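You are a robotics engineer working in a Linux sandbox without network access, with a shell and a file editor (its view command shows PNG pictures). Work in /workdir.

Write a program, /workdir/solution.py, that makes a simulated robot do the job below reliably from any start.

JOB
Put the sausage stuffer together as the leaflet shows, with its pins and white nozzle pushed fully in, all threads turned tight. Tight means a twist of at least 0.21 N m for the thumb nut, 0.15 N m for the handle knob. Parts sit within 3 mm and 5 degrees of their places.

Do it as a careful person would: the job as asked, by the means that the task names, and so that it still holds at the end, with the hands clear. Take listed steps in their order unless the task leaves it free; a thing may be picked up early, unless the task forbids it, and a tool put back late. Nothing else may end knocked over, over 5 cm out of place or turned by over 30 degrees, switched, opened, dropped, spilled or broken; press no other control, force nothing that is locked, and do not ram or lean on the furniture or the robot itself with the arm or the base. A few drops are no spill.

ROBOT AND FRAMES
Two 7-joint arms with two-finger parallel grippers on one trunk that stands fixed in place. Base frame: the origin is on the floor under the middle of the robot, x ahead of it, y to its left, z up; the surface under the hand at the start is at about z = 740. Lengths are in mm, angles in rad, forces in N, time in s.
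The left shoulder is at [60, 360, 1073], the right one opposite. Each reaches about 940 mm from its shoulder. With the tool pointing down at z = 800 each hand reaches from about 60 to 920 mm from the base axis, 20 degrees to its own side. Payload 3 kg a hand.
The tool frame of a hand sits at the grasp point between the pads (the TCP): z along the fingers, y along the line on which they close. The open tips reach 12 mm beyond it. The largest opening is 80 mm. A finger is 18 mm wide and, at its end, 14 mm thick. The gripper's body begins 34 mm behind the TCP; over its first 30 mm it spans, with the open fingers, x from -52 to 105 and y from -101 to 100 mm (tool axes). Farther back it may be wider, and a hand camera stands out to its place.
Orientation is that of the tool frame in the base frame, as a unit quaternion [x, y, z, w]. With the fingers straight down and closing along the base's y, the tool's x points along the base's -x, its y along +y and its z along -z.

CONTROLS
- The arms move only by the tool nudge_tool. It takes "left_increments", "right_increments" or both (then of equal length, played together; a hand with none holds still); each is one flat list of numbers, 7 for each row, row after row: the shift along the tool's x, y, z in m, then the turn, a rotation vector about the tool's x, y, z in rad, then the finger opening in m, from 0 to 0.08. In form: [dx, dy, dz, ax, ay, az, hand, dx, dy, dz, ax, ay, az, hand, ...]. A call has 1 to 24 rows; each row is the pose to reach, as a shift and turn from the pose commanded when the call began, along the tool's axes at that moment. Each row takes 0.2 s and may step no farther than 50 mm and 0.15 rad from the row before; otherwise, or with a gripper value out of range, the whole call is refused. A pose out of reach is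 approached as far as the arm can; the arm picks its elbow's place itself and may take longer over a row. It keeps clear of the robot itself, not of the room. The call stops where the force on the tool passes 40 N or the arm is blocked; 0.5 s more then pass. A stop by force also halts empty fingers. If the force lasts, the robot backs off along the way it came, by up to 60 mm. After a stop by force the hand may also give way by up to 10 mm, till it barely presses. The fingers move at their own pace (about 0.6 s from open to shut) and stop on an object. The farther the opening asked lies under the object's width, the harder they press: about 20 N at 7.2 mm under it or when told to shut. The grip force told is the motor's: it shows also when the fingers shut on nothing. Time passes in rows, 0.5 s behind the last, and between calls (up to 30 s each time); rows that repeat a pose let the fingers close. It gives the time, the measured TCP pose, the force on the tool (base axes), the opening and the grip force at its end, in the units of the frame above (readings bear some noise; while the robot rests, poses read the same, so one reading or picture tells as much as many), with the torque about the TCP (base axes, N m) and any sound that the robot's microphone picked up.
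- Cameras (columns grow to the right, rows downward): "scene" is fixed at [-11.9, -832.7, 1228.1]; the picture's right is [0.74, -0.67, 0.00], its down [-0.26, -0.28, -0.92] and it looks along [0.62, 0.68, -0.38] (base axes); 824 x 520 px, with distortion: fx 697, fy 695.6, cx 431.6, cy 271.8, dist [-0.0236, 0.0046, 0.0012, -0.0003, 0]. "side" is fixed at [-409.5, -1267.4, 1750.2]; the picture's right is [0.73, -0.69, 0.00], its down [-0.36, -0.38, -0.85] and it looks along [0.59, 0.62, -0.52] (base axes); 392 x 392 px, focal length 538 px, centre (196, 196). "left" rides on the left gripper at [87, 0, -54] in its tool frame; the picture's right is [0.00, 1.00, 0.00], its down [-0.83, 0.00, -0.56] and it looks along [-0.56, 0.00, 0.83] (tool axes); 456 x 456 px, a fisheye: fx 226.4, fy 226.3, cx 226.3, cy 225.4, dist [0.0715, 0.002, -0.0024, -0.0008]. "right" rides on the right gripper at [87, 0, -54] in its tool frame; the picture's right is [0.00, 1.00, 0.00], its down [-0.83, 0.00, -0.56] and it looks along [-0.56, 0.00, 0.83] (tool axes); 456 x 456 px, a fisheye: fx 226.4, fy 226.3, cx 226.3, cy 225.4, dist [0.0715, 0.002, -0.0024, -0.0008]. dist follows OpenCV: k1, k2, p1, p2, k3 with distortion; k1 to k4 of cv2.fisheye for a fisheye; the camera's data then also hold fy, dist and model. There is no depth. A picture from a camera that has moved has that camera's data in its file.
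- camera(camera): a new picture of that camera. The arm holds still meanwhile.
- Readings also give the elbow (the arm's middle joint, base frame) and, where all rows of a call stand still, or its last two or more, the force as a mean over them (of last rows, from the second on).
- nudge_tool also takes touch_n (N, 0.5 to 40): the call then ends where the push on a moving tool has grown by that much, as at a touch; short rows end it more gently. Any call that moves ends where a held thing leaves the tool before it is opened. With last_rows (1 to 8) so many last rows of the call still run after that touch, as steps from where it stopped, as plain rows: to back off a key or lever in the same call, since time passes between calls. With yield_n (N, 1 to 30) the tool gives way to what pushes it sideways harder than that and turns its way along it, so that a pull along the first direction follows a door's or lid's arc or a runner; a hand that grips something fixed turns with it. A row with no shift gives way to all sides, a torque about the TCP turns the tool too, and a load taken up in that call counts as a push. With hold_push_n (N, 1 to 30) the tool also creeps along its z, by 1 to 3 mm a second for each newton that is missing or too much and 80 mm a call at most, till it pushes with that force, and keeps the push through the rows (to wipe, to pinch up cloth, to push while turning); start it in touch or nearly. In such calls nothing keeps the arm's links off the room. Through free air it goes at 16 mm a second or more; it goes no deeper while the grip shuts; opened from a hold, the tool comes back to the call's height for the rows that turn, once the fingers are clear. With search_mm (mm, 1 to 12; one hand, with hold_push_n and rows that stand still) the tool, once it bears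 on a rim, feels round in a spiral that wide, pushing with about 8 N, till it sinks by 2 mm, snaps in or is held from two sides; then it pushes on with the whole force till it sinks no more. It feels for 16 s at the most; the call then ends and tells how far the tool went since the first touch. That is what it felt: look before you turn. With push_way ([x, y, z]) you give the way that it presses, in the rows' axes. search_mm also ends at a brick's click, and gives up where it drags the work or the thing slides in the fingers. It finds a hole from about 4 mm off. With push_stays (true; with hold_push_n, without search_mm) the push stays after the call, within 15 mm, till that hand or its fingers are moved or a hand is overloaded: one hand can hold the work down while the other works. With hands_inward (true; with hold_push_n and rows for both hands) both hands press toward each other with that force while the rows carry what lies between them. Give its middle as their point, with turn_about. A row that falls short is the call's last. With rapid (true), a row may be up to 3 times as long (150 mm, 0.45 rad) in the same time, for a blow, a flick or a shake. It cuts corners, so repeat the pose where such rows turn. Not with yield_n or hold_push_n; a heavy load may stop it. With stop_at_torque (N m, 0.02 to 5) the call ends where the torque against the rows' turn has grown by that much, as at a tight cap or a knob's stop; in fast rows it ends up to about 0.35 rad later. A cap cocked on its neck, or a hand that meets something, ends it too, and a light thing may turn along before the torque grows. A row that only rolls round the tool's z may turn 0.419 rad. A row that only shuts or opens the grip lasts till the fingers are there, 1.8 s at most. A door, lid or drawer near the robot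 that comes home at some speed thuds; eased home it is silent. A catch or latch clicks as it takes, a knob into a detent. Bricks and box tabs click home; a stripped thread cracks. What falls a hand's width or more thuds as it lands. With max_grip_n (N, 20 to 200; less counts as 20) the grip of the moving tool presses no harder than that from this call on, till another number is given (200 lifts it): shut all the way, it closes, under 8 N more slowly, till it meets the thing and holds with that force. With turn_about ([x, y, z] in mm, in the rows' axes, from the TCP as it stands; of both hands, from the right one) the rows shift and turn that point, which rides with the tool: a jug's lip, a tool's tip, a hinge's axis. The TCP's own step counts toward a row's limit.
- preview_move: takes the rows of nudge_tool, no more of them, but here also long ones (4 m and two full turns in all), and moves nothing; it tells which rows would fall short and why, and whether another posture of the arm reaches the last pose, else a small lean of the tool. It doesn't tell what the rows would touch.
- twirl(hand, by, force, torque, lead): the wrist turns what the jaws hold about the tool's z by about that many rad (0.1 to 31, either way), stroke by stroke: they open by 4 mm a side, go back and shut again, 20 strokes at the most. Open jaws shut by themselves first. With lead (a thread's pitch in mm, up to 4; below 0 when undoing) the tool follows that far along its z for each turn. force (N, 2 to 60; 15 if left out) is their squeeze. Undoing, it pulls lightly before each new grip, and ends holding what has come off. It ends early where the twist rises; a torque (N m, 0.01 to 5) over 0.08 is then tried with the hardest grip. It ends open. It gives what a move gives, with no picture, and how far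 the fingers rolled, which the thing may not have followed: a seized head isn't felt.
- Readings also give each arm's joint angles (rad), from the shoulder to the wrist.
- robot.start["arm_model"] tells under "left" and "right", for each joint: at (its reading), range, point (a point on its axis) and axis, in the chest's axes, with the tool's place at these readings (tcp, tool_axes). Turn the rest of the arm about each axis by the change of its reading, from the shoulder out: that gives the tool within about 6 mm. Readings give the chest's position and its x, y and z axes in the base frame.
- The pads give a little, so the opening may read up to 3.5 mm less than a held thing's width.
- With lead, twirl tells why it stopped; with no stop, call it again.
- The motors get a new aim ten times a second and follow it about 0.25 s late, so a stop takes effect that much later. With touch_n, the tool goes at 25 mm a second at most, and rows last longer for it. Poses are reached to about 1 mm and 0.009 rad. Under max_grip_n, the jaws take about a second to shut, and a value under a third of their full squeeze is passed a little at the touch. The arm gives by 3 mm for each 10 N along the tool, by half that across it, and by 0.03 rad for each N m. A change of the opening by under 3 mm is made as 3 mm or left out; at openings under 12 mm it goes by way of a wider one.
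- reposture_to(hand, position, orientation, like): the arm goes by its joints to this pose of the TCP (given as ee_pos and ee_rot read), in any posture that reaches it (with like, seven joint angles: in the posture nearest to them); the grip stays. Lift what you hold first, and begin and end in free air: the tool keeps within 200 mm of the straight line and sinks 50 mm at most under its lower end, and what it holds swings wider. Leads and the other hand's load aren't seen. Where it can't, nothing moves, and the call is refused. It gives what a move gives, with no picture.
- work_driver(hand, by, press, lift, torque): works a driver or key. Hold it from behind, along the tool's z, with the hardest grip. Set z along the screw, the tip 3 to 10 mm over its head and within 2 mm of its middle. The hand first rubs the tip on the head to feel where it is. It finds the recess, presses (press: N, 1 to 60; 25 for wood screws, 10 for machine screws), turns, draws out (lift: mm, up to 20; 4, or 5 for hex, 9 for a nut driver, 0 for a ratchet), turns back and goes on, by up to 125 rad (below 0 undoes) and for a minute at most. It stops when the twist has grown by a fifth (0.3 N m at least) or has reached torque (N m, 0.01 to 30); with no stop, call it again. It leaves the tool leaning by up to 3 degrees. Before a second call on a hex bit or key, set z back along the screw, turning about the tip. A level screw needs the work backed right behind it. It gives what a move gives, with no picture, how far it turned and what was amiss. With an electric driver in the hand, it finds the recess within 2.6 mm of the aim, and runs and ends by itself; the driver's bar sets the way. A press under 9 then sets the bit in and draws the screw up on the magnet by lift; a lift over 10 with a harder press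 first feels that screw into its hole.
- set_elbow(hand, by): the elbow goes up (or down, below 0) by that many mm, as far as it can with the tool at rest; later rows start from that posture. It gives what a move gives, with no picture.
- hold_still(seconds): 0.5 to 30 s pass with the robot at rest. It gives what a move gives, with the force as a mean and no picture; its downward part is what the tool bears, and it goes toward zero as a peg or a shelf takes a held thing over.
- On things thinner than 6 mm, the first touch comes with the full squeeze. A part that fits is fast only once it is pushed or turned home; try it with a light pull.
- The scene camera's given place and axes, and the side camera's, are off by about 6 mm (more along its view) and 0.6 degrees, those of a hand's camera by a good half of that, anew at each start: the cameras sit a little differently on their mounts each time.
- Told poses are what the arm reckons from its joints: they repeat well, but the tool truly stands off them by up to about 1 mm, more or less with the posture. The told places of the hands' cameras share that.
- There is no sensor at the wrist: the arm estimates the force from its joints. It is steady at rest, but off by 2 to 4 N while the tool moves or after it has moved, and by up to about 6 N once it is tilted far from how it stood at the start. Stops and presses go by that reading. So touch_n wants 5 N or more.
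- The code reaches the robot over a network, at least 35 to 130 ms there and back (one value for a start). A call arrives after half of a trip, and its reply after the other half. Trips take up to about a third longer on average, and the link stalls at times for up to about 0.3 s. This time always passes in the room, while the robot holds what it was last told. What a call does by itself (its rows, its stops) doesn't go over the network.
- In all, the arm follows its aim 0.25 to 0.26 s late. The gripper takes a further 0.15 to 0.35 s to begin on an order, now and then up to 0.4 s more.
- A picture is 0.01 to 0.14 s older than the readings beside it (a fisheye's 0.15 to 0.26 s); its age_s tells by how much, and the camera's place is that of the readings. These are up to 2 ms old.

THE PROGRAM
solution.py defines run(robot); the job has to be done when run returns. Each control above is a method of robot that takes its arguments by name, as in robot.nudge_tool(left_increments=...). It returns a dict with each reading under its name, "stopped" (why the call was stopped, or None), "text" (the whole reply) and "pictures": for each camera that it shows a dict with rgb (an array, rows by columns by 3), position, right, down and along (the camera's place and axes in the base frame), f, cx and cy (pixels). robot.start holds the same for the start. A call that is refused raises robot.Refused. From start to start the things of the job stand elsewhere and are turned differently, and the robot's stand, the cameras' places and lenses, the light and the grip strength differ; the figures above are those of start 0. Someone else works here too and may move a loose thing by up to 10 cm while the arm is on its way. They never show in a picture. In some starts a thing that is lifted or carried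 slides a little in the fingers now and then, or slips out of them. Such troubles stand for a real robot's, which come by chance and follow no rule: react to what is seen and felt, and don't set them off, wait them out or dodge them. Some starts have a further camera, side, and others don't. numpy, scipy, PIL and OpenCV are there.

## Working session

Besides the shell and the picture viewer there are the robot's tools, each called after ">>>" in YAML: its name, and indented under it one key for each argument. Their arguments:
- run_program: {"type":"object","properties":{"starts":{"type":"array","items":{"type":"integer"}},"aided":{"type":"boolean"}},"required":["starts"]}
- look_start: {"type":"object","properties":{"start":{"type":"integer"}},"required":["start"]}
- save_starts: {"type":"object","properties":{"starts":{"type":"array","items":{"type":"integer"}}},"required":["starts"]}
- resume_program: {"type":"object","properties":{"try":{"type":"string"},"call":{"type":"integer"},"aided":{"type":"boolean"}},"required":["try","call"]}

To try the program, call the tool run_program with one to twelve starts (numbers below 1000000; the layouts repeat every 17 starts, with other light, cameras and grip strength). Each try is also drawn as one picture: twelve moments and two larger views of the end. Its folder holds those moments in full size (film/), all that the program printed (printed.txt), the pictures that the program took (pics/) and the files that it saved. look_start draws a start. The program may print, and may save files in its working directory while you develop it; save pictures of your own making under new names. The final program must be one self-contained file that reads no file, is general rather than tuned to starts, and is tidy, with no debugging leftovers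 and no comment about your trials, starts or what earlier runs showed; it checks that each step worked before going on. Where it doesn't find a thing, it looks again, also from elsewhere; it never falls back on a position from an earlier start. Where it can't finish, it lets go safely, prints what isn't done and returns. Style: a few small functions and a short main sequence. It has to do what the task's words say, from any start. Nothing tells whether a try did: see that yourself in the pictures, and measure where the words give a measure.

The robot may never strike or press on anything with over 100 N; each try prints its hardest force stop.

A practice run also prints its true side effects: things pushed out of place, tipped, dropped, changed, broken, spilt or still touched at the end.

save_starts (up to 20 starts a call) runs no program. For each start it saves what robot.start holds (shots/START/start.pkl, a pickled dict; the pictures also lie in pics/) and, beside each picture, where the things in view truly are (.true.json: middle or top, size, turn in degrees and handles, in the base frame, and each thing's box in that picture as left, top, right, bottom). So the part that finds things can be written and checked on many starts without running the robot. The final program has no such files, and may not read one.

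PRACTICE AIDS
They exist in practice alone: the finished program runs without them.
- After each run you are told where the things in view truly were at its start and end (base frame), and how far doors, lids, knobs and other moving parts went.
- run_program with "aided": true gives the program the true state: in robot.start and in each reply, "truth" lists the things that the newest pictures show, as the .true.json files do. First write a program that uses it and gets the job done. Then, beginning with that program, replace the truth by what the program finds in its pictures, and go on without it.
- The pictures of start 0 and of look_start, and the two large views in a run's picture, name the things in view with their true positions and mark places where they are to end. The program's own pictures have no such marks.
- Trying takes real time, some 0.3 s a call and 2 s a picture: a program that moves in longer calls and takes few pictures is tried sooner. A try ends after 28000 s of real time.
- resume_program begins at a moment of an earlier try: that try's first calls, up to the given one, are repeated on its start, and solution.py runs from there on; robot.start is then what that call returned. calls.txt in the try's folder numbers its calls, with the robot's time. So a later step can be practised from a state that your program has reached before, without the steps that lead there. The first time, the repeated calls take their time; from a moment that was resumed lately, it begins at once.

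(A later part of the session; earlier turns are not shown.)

```bash
cd /workdir && cat src/h_work.py src/i_main.py
```

```text
# ---------------------------------------------------------------- handling the parts

TWIST_DOUBT = 0.18  # N m by which the reading of a twist may be too high
PECKS = [(0, 0), (0, 0), *(pose(yaw=yaw)[:2, 0] * radius for radius in (0.9, 1.8) for yaw in (0, 180, 90, 270, 45, 225, 135, 315))]


def take(bench, hold, part):
    """Picks a part up. Returns False if the closer look calls for another plan."""
    arm, grip = hold.arm, hold.grip
    bench.turn_to(arm, grip.opening)
    bench.doubtful.add(part)
    part.put(hold.place, part.on)
    goal = hold.tool
    for from_above in (True, False):
        locate(bench, bench.look_from_above(arm, goal, 150) if from_above else bench.look_from(arm, lifting(goal)[-1]), part, from_above)
        goal = part.pose @ grip.tool
        if min(bench.room(arm, T, grip.opening, [part]) for T in lifting(goal)) < 0 or arm.strain(goal) > 1.03:
            return False
    arm.move(shifted(goal, 30 * UP))
    if arm.feel(goal, UP, 8) > 3:
        raise Trouble("the fingers came down on something at the " + part.kind)
    arm.jaws(0)
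    if abs(arm.width - grip.width) > 4:
        raise Trouble("the fingers missed the " + part.kind)
    part.gripped = pose((inv(arm.pose) @ goal)[:3, 3] * [1, 0, 1]) @ inv(grip.tool)
    part.place, part.on = part.gripped, arm
    arm.move(shifted(arm.pose, 50 * UP), step=12)
    return True


def put_down(bench, hold, part, lay_as_usual):
    arm, lean = hold.arm, inv(hold.place @ hold.grip.tool) @ hold.tool

    def hovering(height):
        return shifted(hold.place, height * UP) @ inv(part.place) @ lean

    view = bench.look_from(arm, hovering(50))
    locate_held(bench, view, part)
    check_neighbours(bench, view)
    arm.move(hovering(20))
    if arm.feel(hovering(-2), UP, 6) > 12:
        raise Trouble("the %s came down on something" % part.kind)
    part.put(hold.place)
    arm.jaws(hold.grip.opening)
    arm.move(shifted(arm.pose, 50 * UP))
    if lay_as_usual:
        bench.doubtful.discard(part)
    elif not examine(bench, part):
        raise Trouble("the %s is no longer where it was" % part.kind)


def host_of(bench, seat):
    hosts = [t for t in bench.all(seat.host) if t.on is bench.base]
    return {t: PLAY for t in sorted(hosts, key=lambda t: norm((t.place - seat.place)[:2, 3]))[:1]}


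def seat_frame(bench, seat):
    """The base's pose, corrected by how far the seat's host is off."""
    offs = [untwist(host.place @ inv(host.ideal)) * [1, 1, 0, 0, 0, 1] for host in host_of(bench, seat)]
    return bench.base.pose @ twist(sum(offs, np.zeros(6)))


def tool_for(bench, part, seat, left, aside=(0, 0)):
    """The pose of the hand that leaves the part so far from home."""
    return seat_frame(bench, seat) @ part.ideal @ pose((*aside, left)) @ inv(part.place)


def measure(bench, view, part, seat, reaches=CLOSING_IN[2:]):
    locate_held(bench, view, part)
    locate_stuffer(bench, view, host_of(bench, seat), reaches)


def line_up(bench, part, seat):
    """Brings the part before its seat, with looks that show both. What goes over the rod hides it, unless held aside."""
    arm = part.on
    measure(bench, bench.look_from_above(arm, tool_for(bench, part, seat, seat.stroke + 12), 60), part, seat, CLOSING_IN)
    if seat.host == "plunger":
        sides = [tool_for(bench, part, seat, seat.stroke + 20) @ pose((0, y, 0)) for y in (-55, 55)]
        measure(bench, bench.look_from(arm, min(sides, key=lambda T: discomfort(bench, arm, [T], 0))), part, seat, CLOSING_IN)
    for left in (12, 5):
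        home = tool_for(bench, part, seat, seat.short)
        if bench.room(arm, home, 0, [part]) < -2 or arm.strain(home) > 1.05:
            raise Trouble("the %s has slid too far in the fingers" % part.kind)
        measure(bench, bench.look_from(arm, tool_for(bench, part, seat, seat.stroke + left)), part, seat)


def push_in(bench, part, seat):
    """Slides the part into its seat. Where it sticks: another look, and tries round about."""
    arm, left, way = part.on, seat.stroke + 2, (bench.base.pose @ seat.place)[:3, 2]
    for count, aside in enumerate(PECKS):
        arm.settle(tool_for(bench, part, seat, left + 3, aside), 0.25)
        left = seat.short - 3 + arm.feel(tool_for(bench, part, seat, seat.short - 3, aside), way)
        if left > seat.short + seat.slack and count % 2 == 0:
            measure(bench, bench.look(arm), part, seat)
            left = (inv(bench.base.pose @ part.ideal) @ part.pose)[2, 3]
        if left <= seat.short + seat.slack:
            return True
        arm.move(shifted(arm.pose, 3 * way))
    return False


def install(bench, hold, part, seat):
    arm, part.ideal, way = hold.arm, inv(bench.base.pose) @ hold.place, hold.place[:3, 2]
    line_up(bench, part, seat)
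    legs = [seat._replace(short=33), seat._replace(host=None, stroke=28)] if seat.kind == "bar" else [seat]
    if not all(push_in(bench, part, leg) for leg in legs):
        arm.move(tool_for(bench, part, seat, seat.stroke + 10), step=10)
        raise Trouble("the %s does not go in" % part.kind)
    place = inv(bench.base.pose) @ part.pose
    if seat.torque:
        arm.move(arm.pose @ pose(UP * PITCH / 6, 60))
    part.place, part.on = part.ideal @ pose((inv(part.ideal) @ place)[:3, 3]), bench.base
    arm.jaws(hold.grip.opening)
    arm.move(shifted(arm.pose, 35 * way if seat.kind == "pin" else 45 * UP))
    if misplacement(bench, bench.look(arm), part)[2] > seat.short + seat.slack + 1:
        raise Trouble("the %s is not in its place" % part.kind)


def push_home(bench, seat):
    """Grips a pin or the nozzle again and pushes it in, till it is seen to go no farther."""
    part, hold = bench.seated(seat), push_hold(bench, seat)
    if not hold:
        raise bench.stuck("no hand gets at the " + seat.kind)
    arm, planned, before = hold.arm, inv(bench.base.pose) @ hold.tool, np.inf
    bench.turn_to(arm, hold.grip.opening)
    for rise in (0, 0, 0, 1, -1, 2, 0):
        way = (bench.base.pose @ seat.place)[:3, 2]
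        misplacement(bench, bench.look_from(arm, shifted(bench.base.pose @ planned, 10 * way + 40 * UP)), part)
        left = (inv(seat_frame(bench, seat) @ part.ideal) @ part.pose)[2, 3]
        if before - 1 < left < 4:
            return
        before, left = left, max(left, 0)
        goal = shifted(seat_frame(bench, seat) @ planned, left * way)
        arm.move(shifted(goal, 25 * UP))
        if arm.feel(goal, UP, 8) > 3:
            raise Trouble("the fingers came down on something at the " + part.kind)
        arm.jaws(0)
        part.place = part.ideal @ pose(UP * max(arm.feel(shifted(goal, rise * UP - (left + 5) * way), way, 10) - 6, 0))
        arm.jaws(hold.grip.opening)
        arm.move(shifted(arm.pose, 25 * UP))
    raise Trouble("the %s does not go home" % seat.kind)


def holds_twist(arm, start, sweep, torque):
    """Grips again where the twirl stopped and turns on in small steps. Tells whether the twist came up to the torque,
    or the part stayed behind and forced the jaws apart, twice."""
    angle = (heading((inv(start) @ arm.pose)[:, 0]) + 10) % 45 - 10
    arm.move(start @ pose(yaw=angle))
    arm.jaws(0)
    snug, proofs = arm.width, 0
    for angle in np.arange(angle + 5, sweep + 12, 5):
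        arm.move(start @ pose(yaw=angle))
        snug, proofs = min(snug, arm.width), proofs + (arm.twist > torque or arm.width > snug + 0.5)
        if proofs == 2:
            break
    arm.jaws(40)
    return proofs == 2


def tighten(bench, seat):
    """Screws a nut or the knob down, stroke by stroke, and proves that it is tight."""
    part, plan = bench.seated(seat), strokes(bench, seat)
    if not plan:
        raise bench.stuck("no hand gets at the " + seat.kind)
    arm, planned = plan.arm, inv(bench.base.pose)
    bench.turn_to(arm, 44)
    view = bench.look_from(arm, shifted(plan.tool, 45 * UP))
    locate_stuffer(bench, view, host_of(bench, seat))
    start = seat_frame(bench, seat) @ planned @ plan.tool
    if plan.steady:
        steady(bench, view, plan.steady[0], seat_frame(bench, seat), planned @ plan.steady[1])
        bench.travel(arm, shifted(start, 45 * UP))
    arm.feel(start, UP, 8)
    idle = []
    for _ in range(int(14 * 360 / plan.sweep)):
        idle.append(arm.twist)
        reply = arm.read(bench.robot.twirl(hand=arm.side, by=np.radians(plan.sweep), force=60, torque=seat.torque, lead=PITCH))
        arm.opening = 40
        if "twist" in (reply["stopped"] or "") and holds_twist(arm, start, plan.sweep, np.mean(idle) + seat.torque + TWIST_DOUBT):
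            break
        arm.move(start)
    else:
        raise Trouble("the %s does not get tight" % seat.kind)
    arm.move(shifted(arm.pose, 45 * UP))
    if plan.steady:
        plan.steady[0].jaws(44)
        plan.steady[0].move(plan.steady[0].pose @ pose(-45 * UP))
    part.place = part.ideal
    if misplacement(bench, bench.look(arm), part)[2] > 3:
        raise Trouble("the %s is tight before it is down" % seat.kind)
    if plan.steady:
        let_go(bench)


def steady(bench, view, arm, frame, tool):
    """Takes hold of the handle and sets it along the bar, so that the plunger does not turn with the knob."""
    handle, = bench.all("handle")
    before = handle.place
    try_places(handle, [before @ pose(yaw=yaw) for yaw in range(-90, 90, 3)], [view], bench.things, 2)
    poses = [frame @ pose(yaw=yaw) @ tool for yaw in np.linspace(heading((inv(before) @ handle.place)[:, 0]), 0, 5)]
    bench.turn_to(arm, 44)
    bench.travel(arm, poses[0] @ pose(-45 * UP))
    if arm.feel(poses[0], -poses[0][:3, 2], 8) > 4:
        raise Trouble("the fingers did not get round the handle")
    arm.jaws(0)
    arm.move(*poses[1:])
    handle.place = before


def shove(bench, move):
    """Drags a thing over the table, before the closed fingers or between them."""
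    arm, thing, planned, way = move.arm, move.thing, inv(move.thing.pose), unit(move.shift)
    bench.turn_to(arm, 50)
    locate(bench, bench.look_from_above(arm, move.tool, 150), thing, True)
    goal = shifted(move.tool, (thing.pose @ planned @ move.tool - move.tool)[:3, 3] * [1, 1, 0])
    arm.jaws(move.opening)
    bench.travel(arm, shifted(goal, 50 * UP))
    if arm.feel(goal, UP, 8) > 4:
        raise Trouble("the fingers came down on something at the " + thing.kind)
    arm.jaws(0)
    arm.follow(*(shifted(goal, 3 * UP + reach * way) for reach in (20, norm(move.shift) + move.slack)), step=5)
    thing.put(shifted(thing.pose, max((arm.pose - goal)[:3, 3] @ way - move.slack, 0) * way))
    arm.jaws(move.opening)
    arm.move(shifted(arm.pose, -5 * way))
    arm.move(shifted(arm.pose, 50 * UP))
    survey(bench)


def set_aside(bench, part):
    """Puts a held part down on the table, or at worst on whatever is under it."""
    arm = part.on
    held = Hold(0, arm, Grip(inv(part.place), arm.width), None, None)
    move = transfer(bench, part, [arm.pose[:3, 3]], held) or transfer(bench, part, [], held)
    if move:
        return put_down(bench, move.put, part, False)
    arm.feel(shifted(arm.pose, (TABLE - arm.pose[2, 3]) * UP), UP)
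    part.put(part.pose)


def let_go(bench):
    """Puts down what a hand still holds, and parks the arms."""
    for arm in bench.arms:
        for part in bench.load(arm):
            arm.jaws(0)
            if arm.width > 5 or shows([bench.look(arm)], part, bench.things):
                set_aside(bench, part)
            else:
                part.put(shifted(part.pose, -1000 * UP))
        if arm.opening == 0 and arm.width > 2:
            arm.jaws(min(arm.width + 15, 80))
        if arm.pose[1, 3] > SHELF[0] - 100 and arm.pose[2, 3] > TABLE + 200:
            arm.move(tool_pose((550, 300, arm.pose[2, 3])))
        if arm.pose[2, 3] < TABLE + 300:
            arm.follow(arm.pose @ pose(-40 * UP), step=20)
    for arm in sorted(bench.arms, key=lambda arm: -arm.pose[2, 3]):
        bench.park(arm)


# ---------------------------------------------------------------- the job

def carry_out(work, bench, plan, *arguments):
    """Where the work fails, later plans keep away from this one's pose if they can."""
    plan.arm.mishaps.append(plan.tool)
    result = work(bench, plan, *arguments)
    plan.arm.mishaps.pop()
    return result


def fill(bench, seat):
    """Does one step of the leaflet, with whatever has to be moved for it first."""
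    for _ in range(12):
        if bench.seated(seat):
            break
        move = next_move(bench, seat)
        if isinstance(move, Drag):
            carry_out(shove, bench, move)
        elif carry_out(take, bench, move.pick, move.part):
            if move.seat:
                carry_out(install, bench, move.put, move.part, seat)
            else:
                carry_out(put_down, bench, move.put, move.part, rest_of(move.part.kind, move.pick.place) == 0)
    else:
        raise Trouble("no way to bring the %s to its place" % seat.kind)
    if seat.short > 5:
        (tighten if seat.torque else push_home)(bench, seat)
    bench.seated(seat).done = True
    bench.doubtful.discard(bench.seated(seat))


def assemble(bench):
    let_go(bench)
    survey(bench)
    for seat in bench.undone():
        fill(bench, seat)
    push_home(bench, next(seat for seat in SEATS if seat.kind == "white nozzle"))
    let_go(bench)


def attempt(work, *arguments):
    try:
        work(*arguments)
        return True
    except Exception as trouble:
        print("Setback:", trouble)
        return False


def run(robot):
    bench = Bench(robot)
    if any(attempt(assemble, bench) for _ in range(16)):
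        print("The stuffer is put together.")
    else:
        attempt(let_go, bench)
        print("Not done:", ", ".join(seat.kind for seat in bench.undone()) or "the last check of the white nozzle")
```

```bash
cd /workdir && cat src/g_survey.py devtail.py
```

```text
# ---------------------------------------------------------------- keeping track of the things

LOOKOUTS = {"right": [(520, -500), (520, -190), (760, -190), (740, -480)], "left": [(520, 310), (520, 50), (740, 60), (760, 310)]}
# From where the table is looked at, round by round, and how clearly a thing then has to show.
OUTLOOKS = [(pose(), 0.66), (pose((-80, -80, 0), 50), 0.62), (pose((40, -100, 0), -50), 0.56)]
# How far off things may be: the base from near by, a part in its socket, a part that was just let go, and parts in the hand.
NEAR, PLAY, LET_GO = (4, 4, 0.7, 0.08, 0.08, 2), (1, 1, 0, 0, 0, 1), (1.5, 1.5, 3, 1, 1, 2)
HELD = {None: (2, 0.7, 2, 0.5, 2, 0.3), "barrel": (3, 0.7, 2, 1, 2, 5), **dict.fromkeys(("pin", "nut", "knob"), (1, 0.5, 1, 0.1, 0.2, 0.1))}


def shows(views, thing, things, least=0.45):
    """Whether the thing is to be seen where it is thought to be. A column that stands only mirrors its surroundings."""
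    share, count = agreement(views, thing, things)
    colour = 0.4 if thing.kind == "column" and thing.on else colouring(views, thing, things)[0]
    return count > 15 and share + 0.3 * min(colour, 0.6) > least


def tour(bench, outlook):
    """Pictures from high above the whole table."""
    views = []
    for arm in bench.arms:
        bench.turn_to(arm, 80)
        for spot in LOOKOUTS[arm.side]:
            arm.move(arm.within_reach(pose((*spot, TABLE + 335)) @ outlook @ tool_pose((0, 0, 0), 0, -10)), step=40)
            views.append(bench.look(arm))
        if arm.wood is None:
            arm.wood = table_tint(views[-4:])
            find_pads(views[-4:])
            fit(views[-4:], {}, [], (4, 2.5, 1.5), [arm])
    return views


def search(bench, thing, views, lost, least):
    """Looks all over the table for a lost thing in its usual rest."""
    known, before = [t for t in bench.things if not any(t.rides(other) for other in lost if other is not thing)], (thing.place, thing.on)
    find(thing, views, known)
    turn_right(views, thing, known)
    if thing is bench.base:
        fit(views, {thing: FLAT}, known, (4, 2.5, 1.5, 1.2), bench.arms)
    if shows(views, thing, known, least):
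        return True
    thing.place, thing.on = before
    return False


def inspect(bench, part):
    """Close pictures of a part from three sides, as flat as there is room for."""
    middle, others = apply(part.pose, part.model.middle), [t for t in bench.things if t is not part]
    arm = min(bench.arms, key=lambda arm: norm(arm.shoulder - middle))
    bench.turn_to(arm, 80)

    for yaw in heading(middle - arm.shoulder) - 45 * arm.sign + np.array([-105, 0, 105]):
        poses = [arm.within_reach(pose(middle, yaw + turn) @ tool_pose((-15 - part.model.radius, 0, height), 0, tilt))
                 for height in range(int(25 + part.model.radius), 400, 25) for tilt in (20, 0) for turn in (0, 25, -25)]
        poses = [T for T in poses if arm.strain(T) < 0.9 and bench.room(arm, T, 80) > 25]
        if poses:
            yield bench.look_from(arm, min(poses, key=lambda T: len(hiders(others, apply(T, CAMERA), [middle + 5 * UP]))))


def examine(bench, part):
    """Finds out from close by how a part lies that may have fallen. Tells whether it was made out."""
    views, before = list(inspect(bench, part)), part.pose
    if not views:
        return False
    fit(views, {part: FLAT}, bench.things, CLOSING_IN)
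    if shows(views, part, bench.things, 0.78):
        return True
    fitted, is_likely = part.pose, shows(views, part, bench.things, 0.55)
    if match(part, views, bench.things) > 0.4 or agreement(views, part, bench.things)[0] > 0.5:
        return True
    part.put(fitted if is_likely else before)
    return is_likely


def is_on_its_seat(bench, part):
    """Finds out from close by whether a part that was let go on the base is there after all."""
    seat, views = next(seat for seat in SEATS if seat.kind == part.kind), list(inspect(bench, part))
    part.place = part.ideal
    fit(views, {bench.base: NEAR}, [t for t in bench.things if t is not part], CLOSING_IN[1:])
    try_places(part, [part.ideal @ pose(UP * left) for left in range(int(seat.short + seat.slack))], views, bench.things)
    fit(views, {part: LET_GO}, bench.things, CLOSING_IN[2:])
    return shows(views, part, bench.things, 0.5)


def recover(bench, part, views, tried):
    """Examines the next two places where the views show the colours of a part that may lie anyhow."""
    before, most = (part.place, part.on), len(tried) + 2
    for guess in fallen_guesses(part, views, bench.things, np.maximum(TABLE_AREA, [(bench.edge or 370) - 25, -np.inf])):
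        if len(tried) < most and all(norm((guess - other)[:2, 3]) > 50 + part.model.radius for other in tried):
            tried.append(guess)
            part.put(guess)
            if examine(bench, part):
                return True
    part.place, part.on = before
    return False


def survey(bench):
    """Finds out where everything is, and looks again from elsewhere while something is missing."""
    views, lost, tried = [], [t for t in bench.things if t.on is None or t in bench.doubtful], collections.defaultdict(list)
    for outlook, least in OUTLOOKS:
        views += tour(bench, outlook)
        for thing in lost:
            fit(views, {thing: PLAY if thing.on else FLAT}, bench.things)
        lost = [t for t in lost if not shows(views, t, bench.things, least - (0.1 if t.on else 0))]
        for thing in list(lost):
            if thing.on is bench.base and is_on_its_seat(bench, thing) or search(bench, thing, views, lost, least):
                lost.remove(thing)
        for part in [t for t in lost if t.kind in GRIPS and (set(lost) <= bench.doubtful or outlook is OUTLOOKS[-1][0])]:
            if recover(bench, part, views, tried[part]):
                lost.remove(part)
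        if not lost:
            break
    else:
        raise Trouble("cannot find the " + ", ".join(t.kind for t in lost))
    flat = [t for t in bench.things if t.on is None and not tried[t]]
    for thing in flat:
        turn_right(views, thing, bench.things)
    fit(views, {t: FLAT for t in flat if t.kind != "leaflet"}, bench.things, (2, 1.5, 1.2), bench.arms)
    for part in bench.doubtful.intersection(flat):
        examine(bench, part)
    bench.doubtful.update(t for t in tried if tried[t])
    bench.edge = bench.edge or min(apply(t.pose, t.model.cloud)[:, 0].min() for t in bench.things)


def check_neighbours(bench, view):
    for thing in bench.things:
        if thing.on is None and thing.kind in GRIPS and norm((thing.pose - view.tool)[:2, 3]) < 200:
            colour, in_sight = colouring([view], thing, bench.things)
            if in_sight > 0.8 and colour < 0.08 and agreement([view], thing, bench.things, 3)[0] < 0.5:
                raise Trouble("the %s is no longer where it was" % thing.kind)


def turn_right(views, thing, things):
    """Tells the front of a thing from its back, by where its steel end shows."""
    if thing.on is None and thing.kind in LOOKALIKES:
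        body, turns = copy.copy(thing), LOOKALIKES[thing.kind]
        body.model = Model(*(shape for shape in thing.model.shapes if shape.paint != "steel"))
        cover = [body if t is thing else t for t in things]
        ends = [apply(thing.pose @ T, thing.model.painting("steel")[0]) for T in turns]
        ratings = [np.mean([(view.likeness(end, "steel") - 0.25) * view.sees(end, cover) for view in views]) for end in ends]
        thing.place = thing.place @ turns[np.argmax([ratings[0] + 0.02, *ratings[1:]])]
        fit(views, {thing: FLAT}, things, CLOSING_IN[1:])


def locate(bench, view, thing, from_above):
    """Takes a closer measure of a thing that stands on the table or on the holder."""
    if from_above or thing.on:
        fit([view], {thing.on or thing: FLAT}, bench.things, CLOSING_IN)
        turn_right([view], thing, bench.things)
    fit([view], {thing: PLAY}, bench.things, CLOSING_IN[3:])
    if not shows([view], thing, bench.things):
        raise Trouble("the %s is no longer where it was" % thing.kind)
    check_neighbours(bench, view)


def locate_held(bench, view, part):
    """Finds out how the part sits in the fingers, where it may have slid or swung."""
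    def fitted(place):
        part.place = place
        fit([view], {part: HELD.get(part.kind, HELD[None])}, bench.things, CLOSING_IN[1:])
        return agreement([view], part, bench.things)[0]

    share = fitted(part.gripped)
    drops = [pose(-view.tool[2, :3] * [depth, 0, depth]) for depth in range(-3, 30)]
    swings = [pose((x, 0, z), pitch=turn) for x, z, turn in itertools.product(range(-9, 10, 3), range(-3, 19, 3), range(-24, 25, 4))]
    for slides, within, margin in ((drops, 1.5, 0.06), (swings if share < 0.5 else [], 3, 0.15)):
        before = part.place
        try_places(part, [before] + [T @ before for T in slides], [view], bench.things, within)
        if part.place is not before and fitted(part.place) > share + margin:
            share, part.gripped = agreement([view], part, bench.things)[0], part.place
        else:
            part.place = before
    if part.on.width < 5 and not shows([view], part, bench.things):
        raise Trouble("the %s is not in the hand" % part.kind)


def locate_stuffer(bench, view, hosts, reaches=CLOSING_IN, least=0.62):
    """Takes a closer measure of the base and of some parts on it, as far as the view shows them well."""
    base, before = bench.base, {t: t.place for t in hosts}
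    things = [t for t in bench.things if t.kind != "white nozzle" or t.on is not base or t in hosts]
    frame = [base] + [t for t in bench.all("column") if t.on is base]
    in_sight = sum(agreement([view], t, things)[1] for t in frame) > 120
    base.place = pose((*base.place[:2, 3], TABLE), heading(base.place[:, 0])) if in_sight else base.place
    fit([view], {base: NEAR, **hosts} if in_sight else hosts, things, reaches)
    for host in hosts:
        if agreement([view], host, things)[0] < least:
            host.place = before[host]
    shares, counts = np.array([agreement([view], t, things) for t in frame]).T
    if in_sight and shares @ counts < 0.3 * counts.sum():
        raise Trouble("the base is no longer where it was")


def misplacement(bench, view, part):
    """How far a part on the base is seen to be off its ideal place, along its own axes."""
    bench.doubtful.add(part)
    locate_stuffer(bench, view, {})
    locate_stuffer(bench, view, {part: LET_GO}, CLOSING_IN[1:], 0)
    if not shows([view], part, bench.things):
        raise Trouble("the %s is not in its place" % part.kind)
    off = untwist(inv(part.ideal) @ part.place)
    part.place = part.ideal @ twist(off * [1, 1, 1, 0, 0, 1])
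    return off[:3]
# development wrapper: logs, overlays, resume
import pickle,time,traceback,os
exec(open('/workdir/layouts.py').read())
exec('def overlay'+open('/workdir/dev.py').read().split('def overlay')[1].split("exec(open")[0])
np.set_printoptions(precision=1,suppress=True,linewidth=250,floatmode='fixed')
LOG=open('log.txt','w'); ST={'n':0,'truth':[],'t0':time.time(),'clock':0}
def log(*a): print(ST['n'],*a,file=LOG,flush=True)
def xyz(T): return np.r_[T[:3,3],np.degrees(untwist(T)[3:])]
class Counting:
    def __init__(s,r): s.r=r; s.start=r.start; s.Refused=r.Refused
    def __getattr__(s,k):
        f=getattr(s.r,k)
        def g(**kw):
            ST['c']=ST.get('c',0)+1
            if ST['c']>globals().get('MAXCALLS',2000) or time.time()-ST.setdefault('t1',time.time())>globals().get('MAXT',6000): log('WATCHDOG'); raise SystemExit
            r=f(**kw); ST['n']+=1; ST['clock']=r.get('clock',ST['clock'])
            if r.get('left_elbow') is not None and r['left_elbow'][1]>ST.get('el',400): ST['el']=r['left_elbow'][1]+10; log('   ELBOW',r['left_elbow'],r['left_ee_pos'])
            if r.get('truth'): ST['truth']=r['truth']; ST['all']=ST.get('all',[])+(r['truth'] if k=='camera' else [])
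            L=[l for l in r['text'].split('\n') if l and not any(l.startswith(p) for p in('left_','right_','chest','clock','truth'))]
            t=' | '.join(L)
            if k=='twirl':
                if r['stopped']: log('   twirl',r['stopped'][:90])
            elif (r.get('stopped') and 'as much as was asked' not in t) or any(w in t for w in('sound','heard','short','reach','thud')): log('   !!',k,t[:260])
            return r
        return g
def true_err(t,TR=None):
    c=apply(t.pose,t.model.middle); o=[u for u in TR or ST['truth'] if NAMES.get(u['name'])==t.kind]
    if not o: return ''
    u=min(o,key=lambda u:norm(c-u['centre'])); return 'true-est %s yaw %s tilt %s'%(np.round(u['centre']-c),u['yaw'],u['tilt'])
def snap(b,v,show,name): cv2.imwrite(f"o{ST['n']:04d}_{name.replace(' ','_')}.jpg",overlay(v,show,b.things,size=640,full=True))
def q(b,V,t): a=agreement(V,t,b.things); return 'agr %.2f/%d col %.2f'%(*a,colouring(V,t,b.things)[0])
def wrap_(name,after=None,before=None):
    f=globals()[name]
    def g(*a,**k):
        x=before(*a,**k) if before else None; r=None
        try: r=f(*a,**k); return r
        finally:
            if after:
                try: after(x,r,*a,**k)
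                except Exception as e: log('   (log error)',name,repr(e))
    globals()[name]=g
def _nm(x,m,b,seat):
    if isinstance(m,Drag): log('PLAN drag',m.thing.kind,m.arm.side,m.shift[:2],'cost %.0f'%m.cost)
    elif m: log('PLAN',m.part.kind,'SEAT' if m.seat else 'to %s'%m.put.place[:2,3].round(),m.pick.arm.side,'from',m.part.pose[:2,3].round(),'grip',(GRIPS[m.part.kind]+SPARE_GRIPS.get(m.part.kind,[])).index(m.pick.grip),'cost %.0f'%m.cost,'t %.0f/%.0f'%(ST['clock'],time.time()-ST['t0']))
wrap_('next_move',_nm)
wrap_('locate',lambda p,r,b,v,t,hi:(log('  locate',t.kind,xyz(inv(p)@t.pose)[[0,1,2,5]],q(b,[v],t),true_err(t)),snap(b,v,[u for u in b.things if u.rides(t)],'loc'+t.kind)),lambda b,v,t,hi:(save(b,v,'l'),t.pose)[1])
wrap_('locate_held',lambda p,r,b,v,t:(log('  held'+(' SLID %s'%xyz(t.gripped@inv(p)) if t.gripped is not p else ''),xyz(t.place@inv(t.gripped)),q(b,[v],t),true_err(t)),snap(b,v,[t],'held'+t.kind)),lambda b,v,t:(setattr(t,'place',t.gripped),save(b,v,'h'),t.gripped)[2])
def _ls(p,r,b,v,loose,*a):
    G=[t for t in b.things if t.rides(b.base)]; s,c=np.array([agreement([v],t,b.things) for t in G]).T
    log('  stuffer',xyz(inv(p)@b.base.pose)[[0,1,2,5]],'agr %.2f/%d'%(s@c/max(c.sum(),1),c.sum()),*['%s %s %s'%(t.kind,xyz(inv(t.ideal)@t.place),q(b,[v],t)) for t in loose])
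    snap(b,v,G+b.load(v.arm),'stuffer')
wrap_('locate_stuffer',_ls,lambda b,*a:b.base.pose)
def rel_truth(b,kinds):
    B=[u for u in ST['truth'] if u['name']=='stuffer base']
    if not B: return
    P=pose((*B[0]['centre'][:2],740),B[0]['yaw'])@pose((0,4,0))
    log('  TRUE',*['%s %s y%d t%d z%s;'%(NAMES[u['name']],apply(inv(P),u['centre']),wrap(u['yaw']-B[0]['yaw']),u['tilt'],u['foot_top_z'][0]-740) for u in ST['truth'] if NAMES.get(u['name']) in kinds and norm(apply(inv(P),u['centre'])[:2])<135])
wrap_('misplacement',lambda x,r,b,v,t:rel_truth(b,{t.kind,'barrel'} if t.kind in('white nozzle','plunger') else {t.kind}),lambda b,v,t:save(b,v,'m'))
def _survey(x,r,b):
    log('SURVEY done t %.0f/%.0f'%(ST['clock'],time.time()-ST['t0']),*[np.r_[a.mount[:3],np.degrees(a.mount[3:])] for a in b.arms])
    pickle.dump([dict(side=v.arm.side,tool=v.tool,opening=v.opening,pic=v.lens,tag='survey') for v in ST['tour']],open(f"views{ST['n']}.pkl",'wb')); save(b)
def _tour(x,r,b,d): ST['tour']=ST['tour']+r
wrap_('tour',_tour)
wrap_('survey',_survey,lambda b:ST.update(tour=[],all=[]))
wrap_('search',lambda p,r,b,t,V,lost,th:(not r or len(V)>8 or b.edge) and log('  search',t.kind,r,t.pose[:3,3],'up %.2f'%t.pose[2,2],q(b,V,t),true_err(t,ST['all'])))
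def _ex(p,r,b,t):
    log('  examine',t.kind,r,'at',apply(t.pose,t.model.middle),'tip %.0f'%np.degrees(np.arccos(np.clip(t.pose[2,2],-1,1))),ST.pop('fill',''),q(b,ST['iv'],t),true_err(t))
    pickle.dump([dict(side=v.arm.side,tool=v.tool,opening=v.opening,pic=v.lens,truth=ST['truth']) for v in ST['iv']],open(f"iv{ST['n']}.pkl",'wb')); save(b,None,'e')
wrap_('examine',_ex)
wrap_('is_on_its_seat',lambda x,r,b,t:log('  on seat',t.kind,r,xyz(inv(t.ideal)@t.place),q(b,ST['iv'],t),true_err(t)))
wrap_('steady',lambda x,r,b,v,*a:log('  steady'))
wrap_('match',lambda p,r,*a:ST.update(fill='fill %.2f'%r))
_insp=inspect
def inspect(b,t): ST['iv']=list(_insp(b,t)); return ST['iv']
wrap_('take',lambda x,r,b,h,t:log('  take',r,'width',h.arm.width))
wrap_('holds_twist',lambda x,r,a,s,sw,tq:log('  twist',r,'need %.2f'%tq,ST['tq']),lambda *a:ST.update(tq=[]))
_mv=Arm.move
def mv(s,*a,**k): _mv(s,*a,**k); ST.get('tq',[]).append((round(float(s.twist),2),s.width))
Arm.move=mv
_feel=Arm.feel
def feel(s,goal,way,force=7):
    r=_feel(s,goal,way,force); log('  feel left %.1f'%r,'touch' if s.reply['stopped'] else 'free','F',np.array(s.reply[s.side+'_force'])); return r
Arm.feel=feel
_unw=Arm.unwind
def unw(s): log('  unwind',s.side); _unw(s)
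Arm.unwind=unw
def save(b,v=None,name='s'):
    idx=lambda o: None if o is None else (o.side if isinstance(o,Arm) else b.things.index(o))
    pickle.dump(dict(**({'view':dict(side=v.arm.side,tool=v.tool,opening=v.opening,pic=v.lens),'truth':ST['truth']} if v else {'truth':ST.get('all',[])[-200:]}),doubtful=[idx(t) for t in b.doubtful],done=[t.done for t in b.things],n=ST['n'],k=ST.get('k',0),edge=b.edge,model=b.robot.start['arm_model'],things=[(t.kind,t.place,idx(t.on),t.ideal) for t in b.things],arms=[(a.mount,a.opening) for a in b.arms],wood=[a.wood for a in b.arms]),open(f"{name}{ST['n']}.pkl",'wb'))
def restore(b,s):
    b.things=[Thing(k,p) for k,p,_,_ in s['things']]; b.edge=s['edge']
    for t,(_,_,o,i) in zip(b.things,s['things']): t.ideal=i; t.on=None if o is None else (b.things[o] if isinstance(o,int) else b.arms[o=='left'])
    for a,(m,o),w in zip(b.arms,s['arms'],s.get('wood') or pickle.load(open(os.path.dirname(RESUME)+'/wood.pkl','rb'))): a.mount,a.opening,a.wood=m,o,w
    for seat in SEATS[:s['k']]:
        if b.seated(seat): b.seated(seat).done=True
    b.doubtful={b.things[i] for i in s.get('doubtful',[])}
_fill=fill
def fill(b,seat):
    k=[s is seat for s in SEATS].index(True)
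    ST['k']=k; log('STEP',k,seat.kind); save(b)
    if k>=globals().get('STOP',99): raise SystemExit
    _fill(b,seat)
_print=print
def print(*a,**k):
    _print(*a,**k)
    if 'file' not in k:
        import sys
        if sys.exc_info()[0] not in (None,Trouble): log(traceback.format_exc()[-700:])
        log('>>>',*a); ST['sb']=ST.get('sb',0)+1
        if ST['sb']>globals().get('MAXSB',4): raise SystemExit
_run=run
def run(robot):
    global let_go,survey
    R=Counting(robot)
    R.start.setdefault('arm_model',pickle.load(open('/workdir/shots/0/start.pkl','rb'))['arm_model'])
    if globals().get('RESUME'):
        s=pickle.load(open(RESUME,'rb')); ST['n']=s['n']; ST['skip']=s['k']; R.start.setdefault('arm_model',s['model'])
        init=Bench.__init__
        def new(b,r): init(b,r); restore(b,s)
        Bench.__init__=new; lg,sv=let_go,survey
        def first(b): global let_go,survey; let_go,survey=lg,sv
        let_go,survey=(lambda b:None),first
    try: globals().get('experiment',_run)(R)
    except SystemExit: log('EXIT')
    except Exception: log(traceback.format_exc()); _print('CRASH',traceback.format_exc()[-300:])
    import resource; log('END t %.0f/%.0f cpu %.0f mem %d'%(ST['clock'],time.time()-ST['t0'],time.process_time(),resource.getrusage(0).ru_maxrss/1000))
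```

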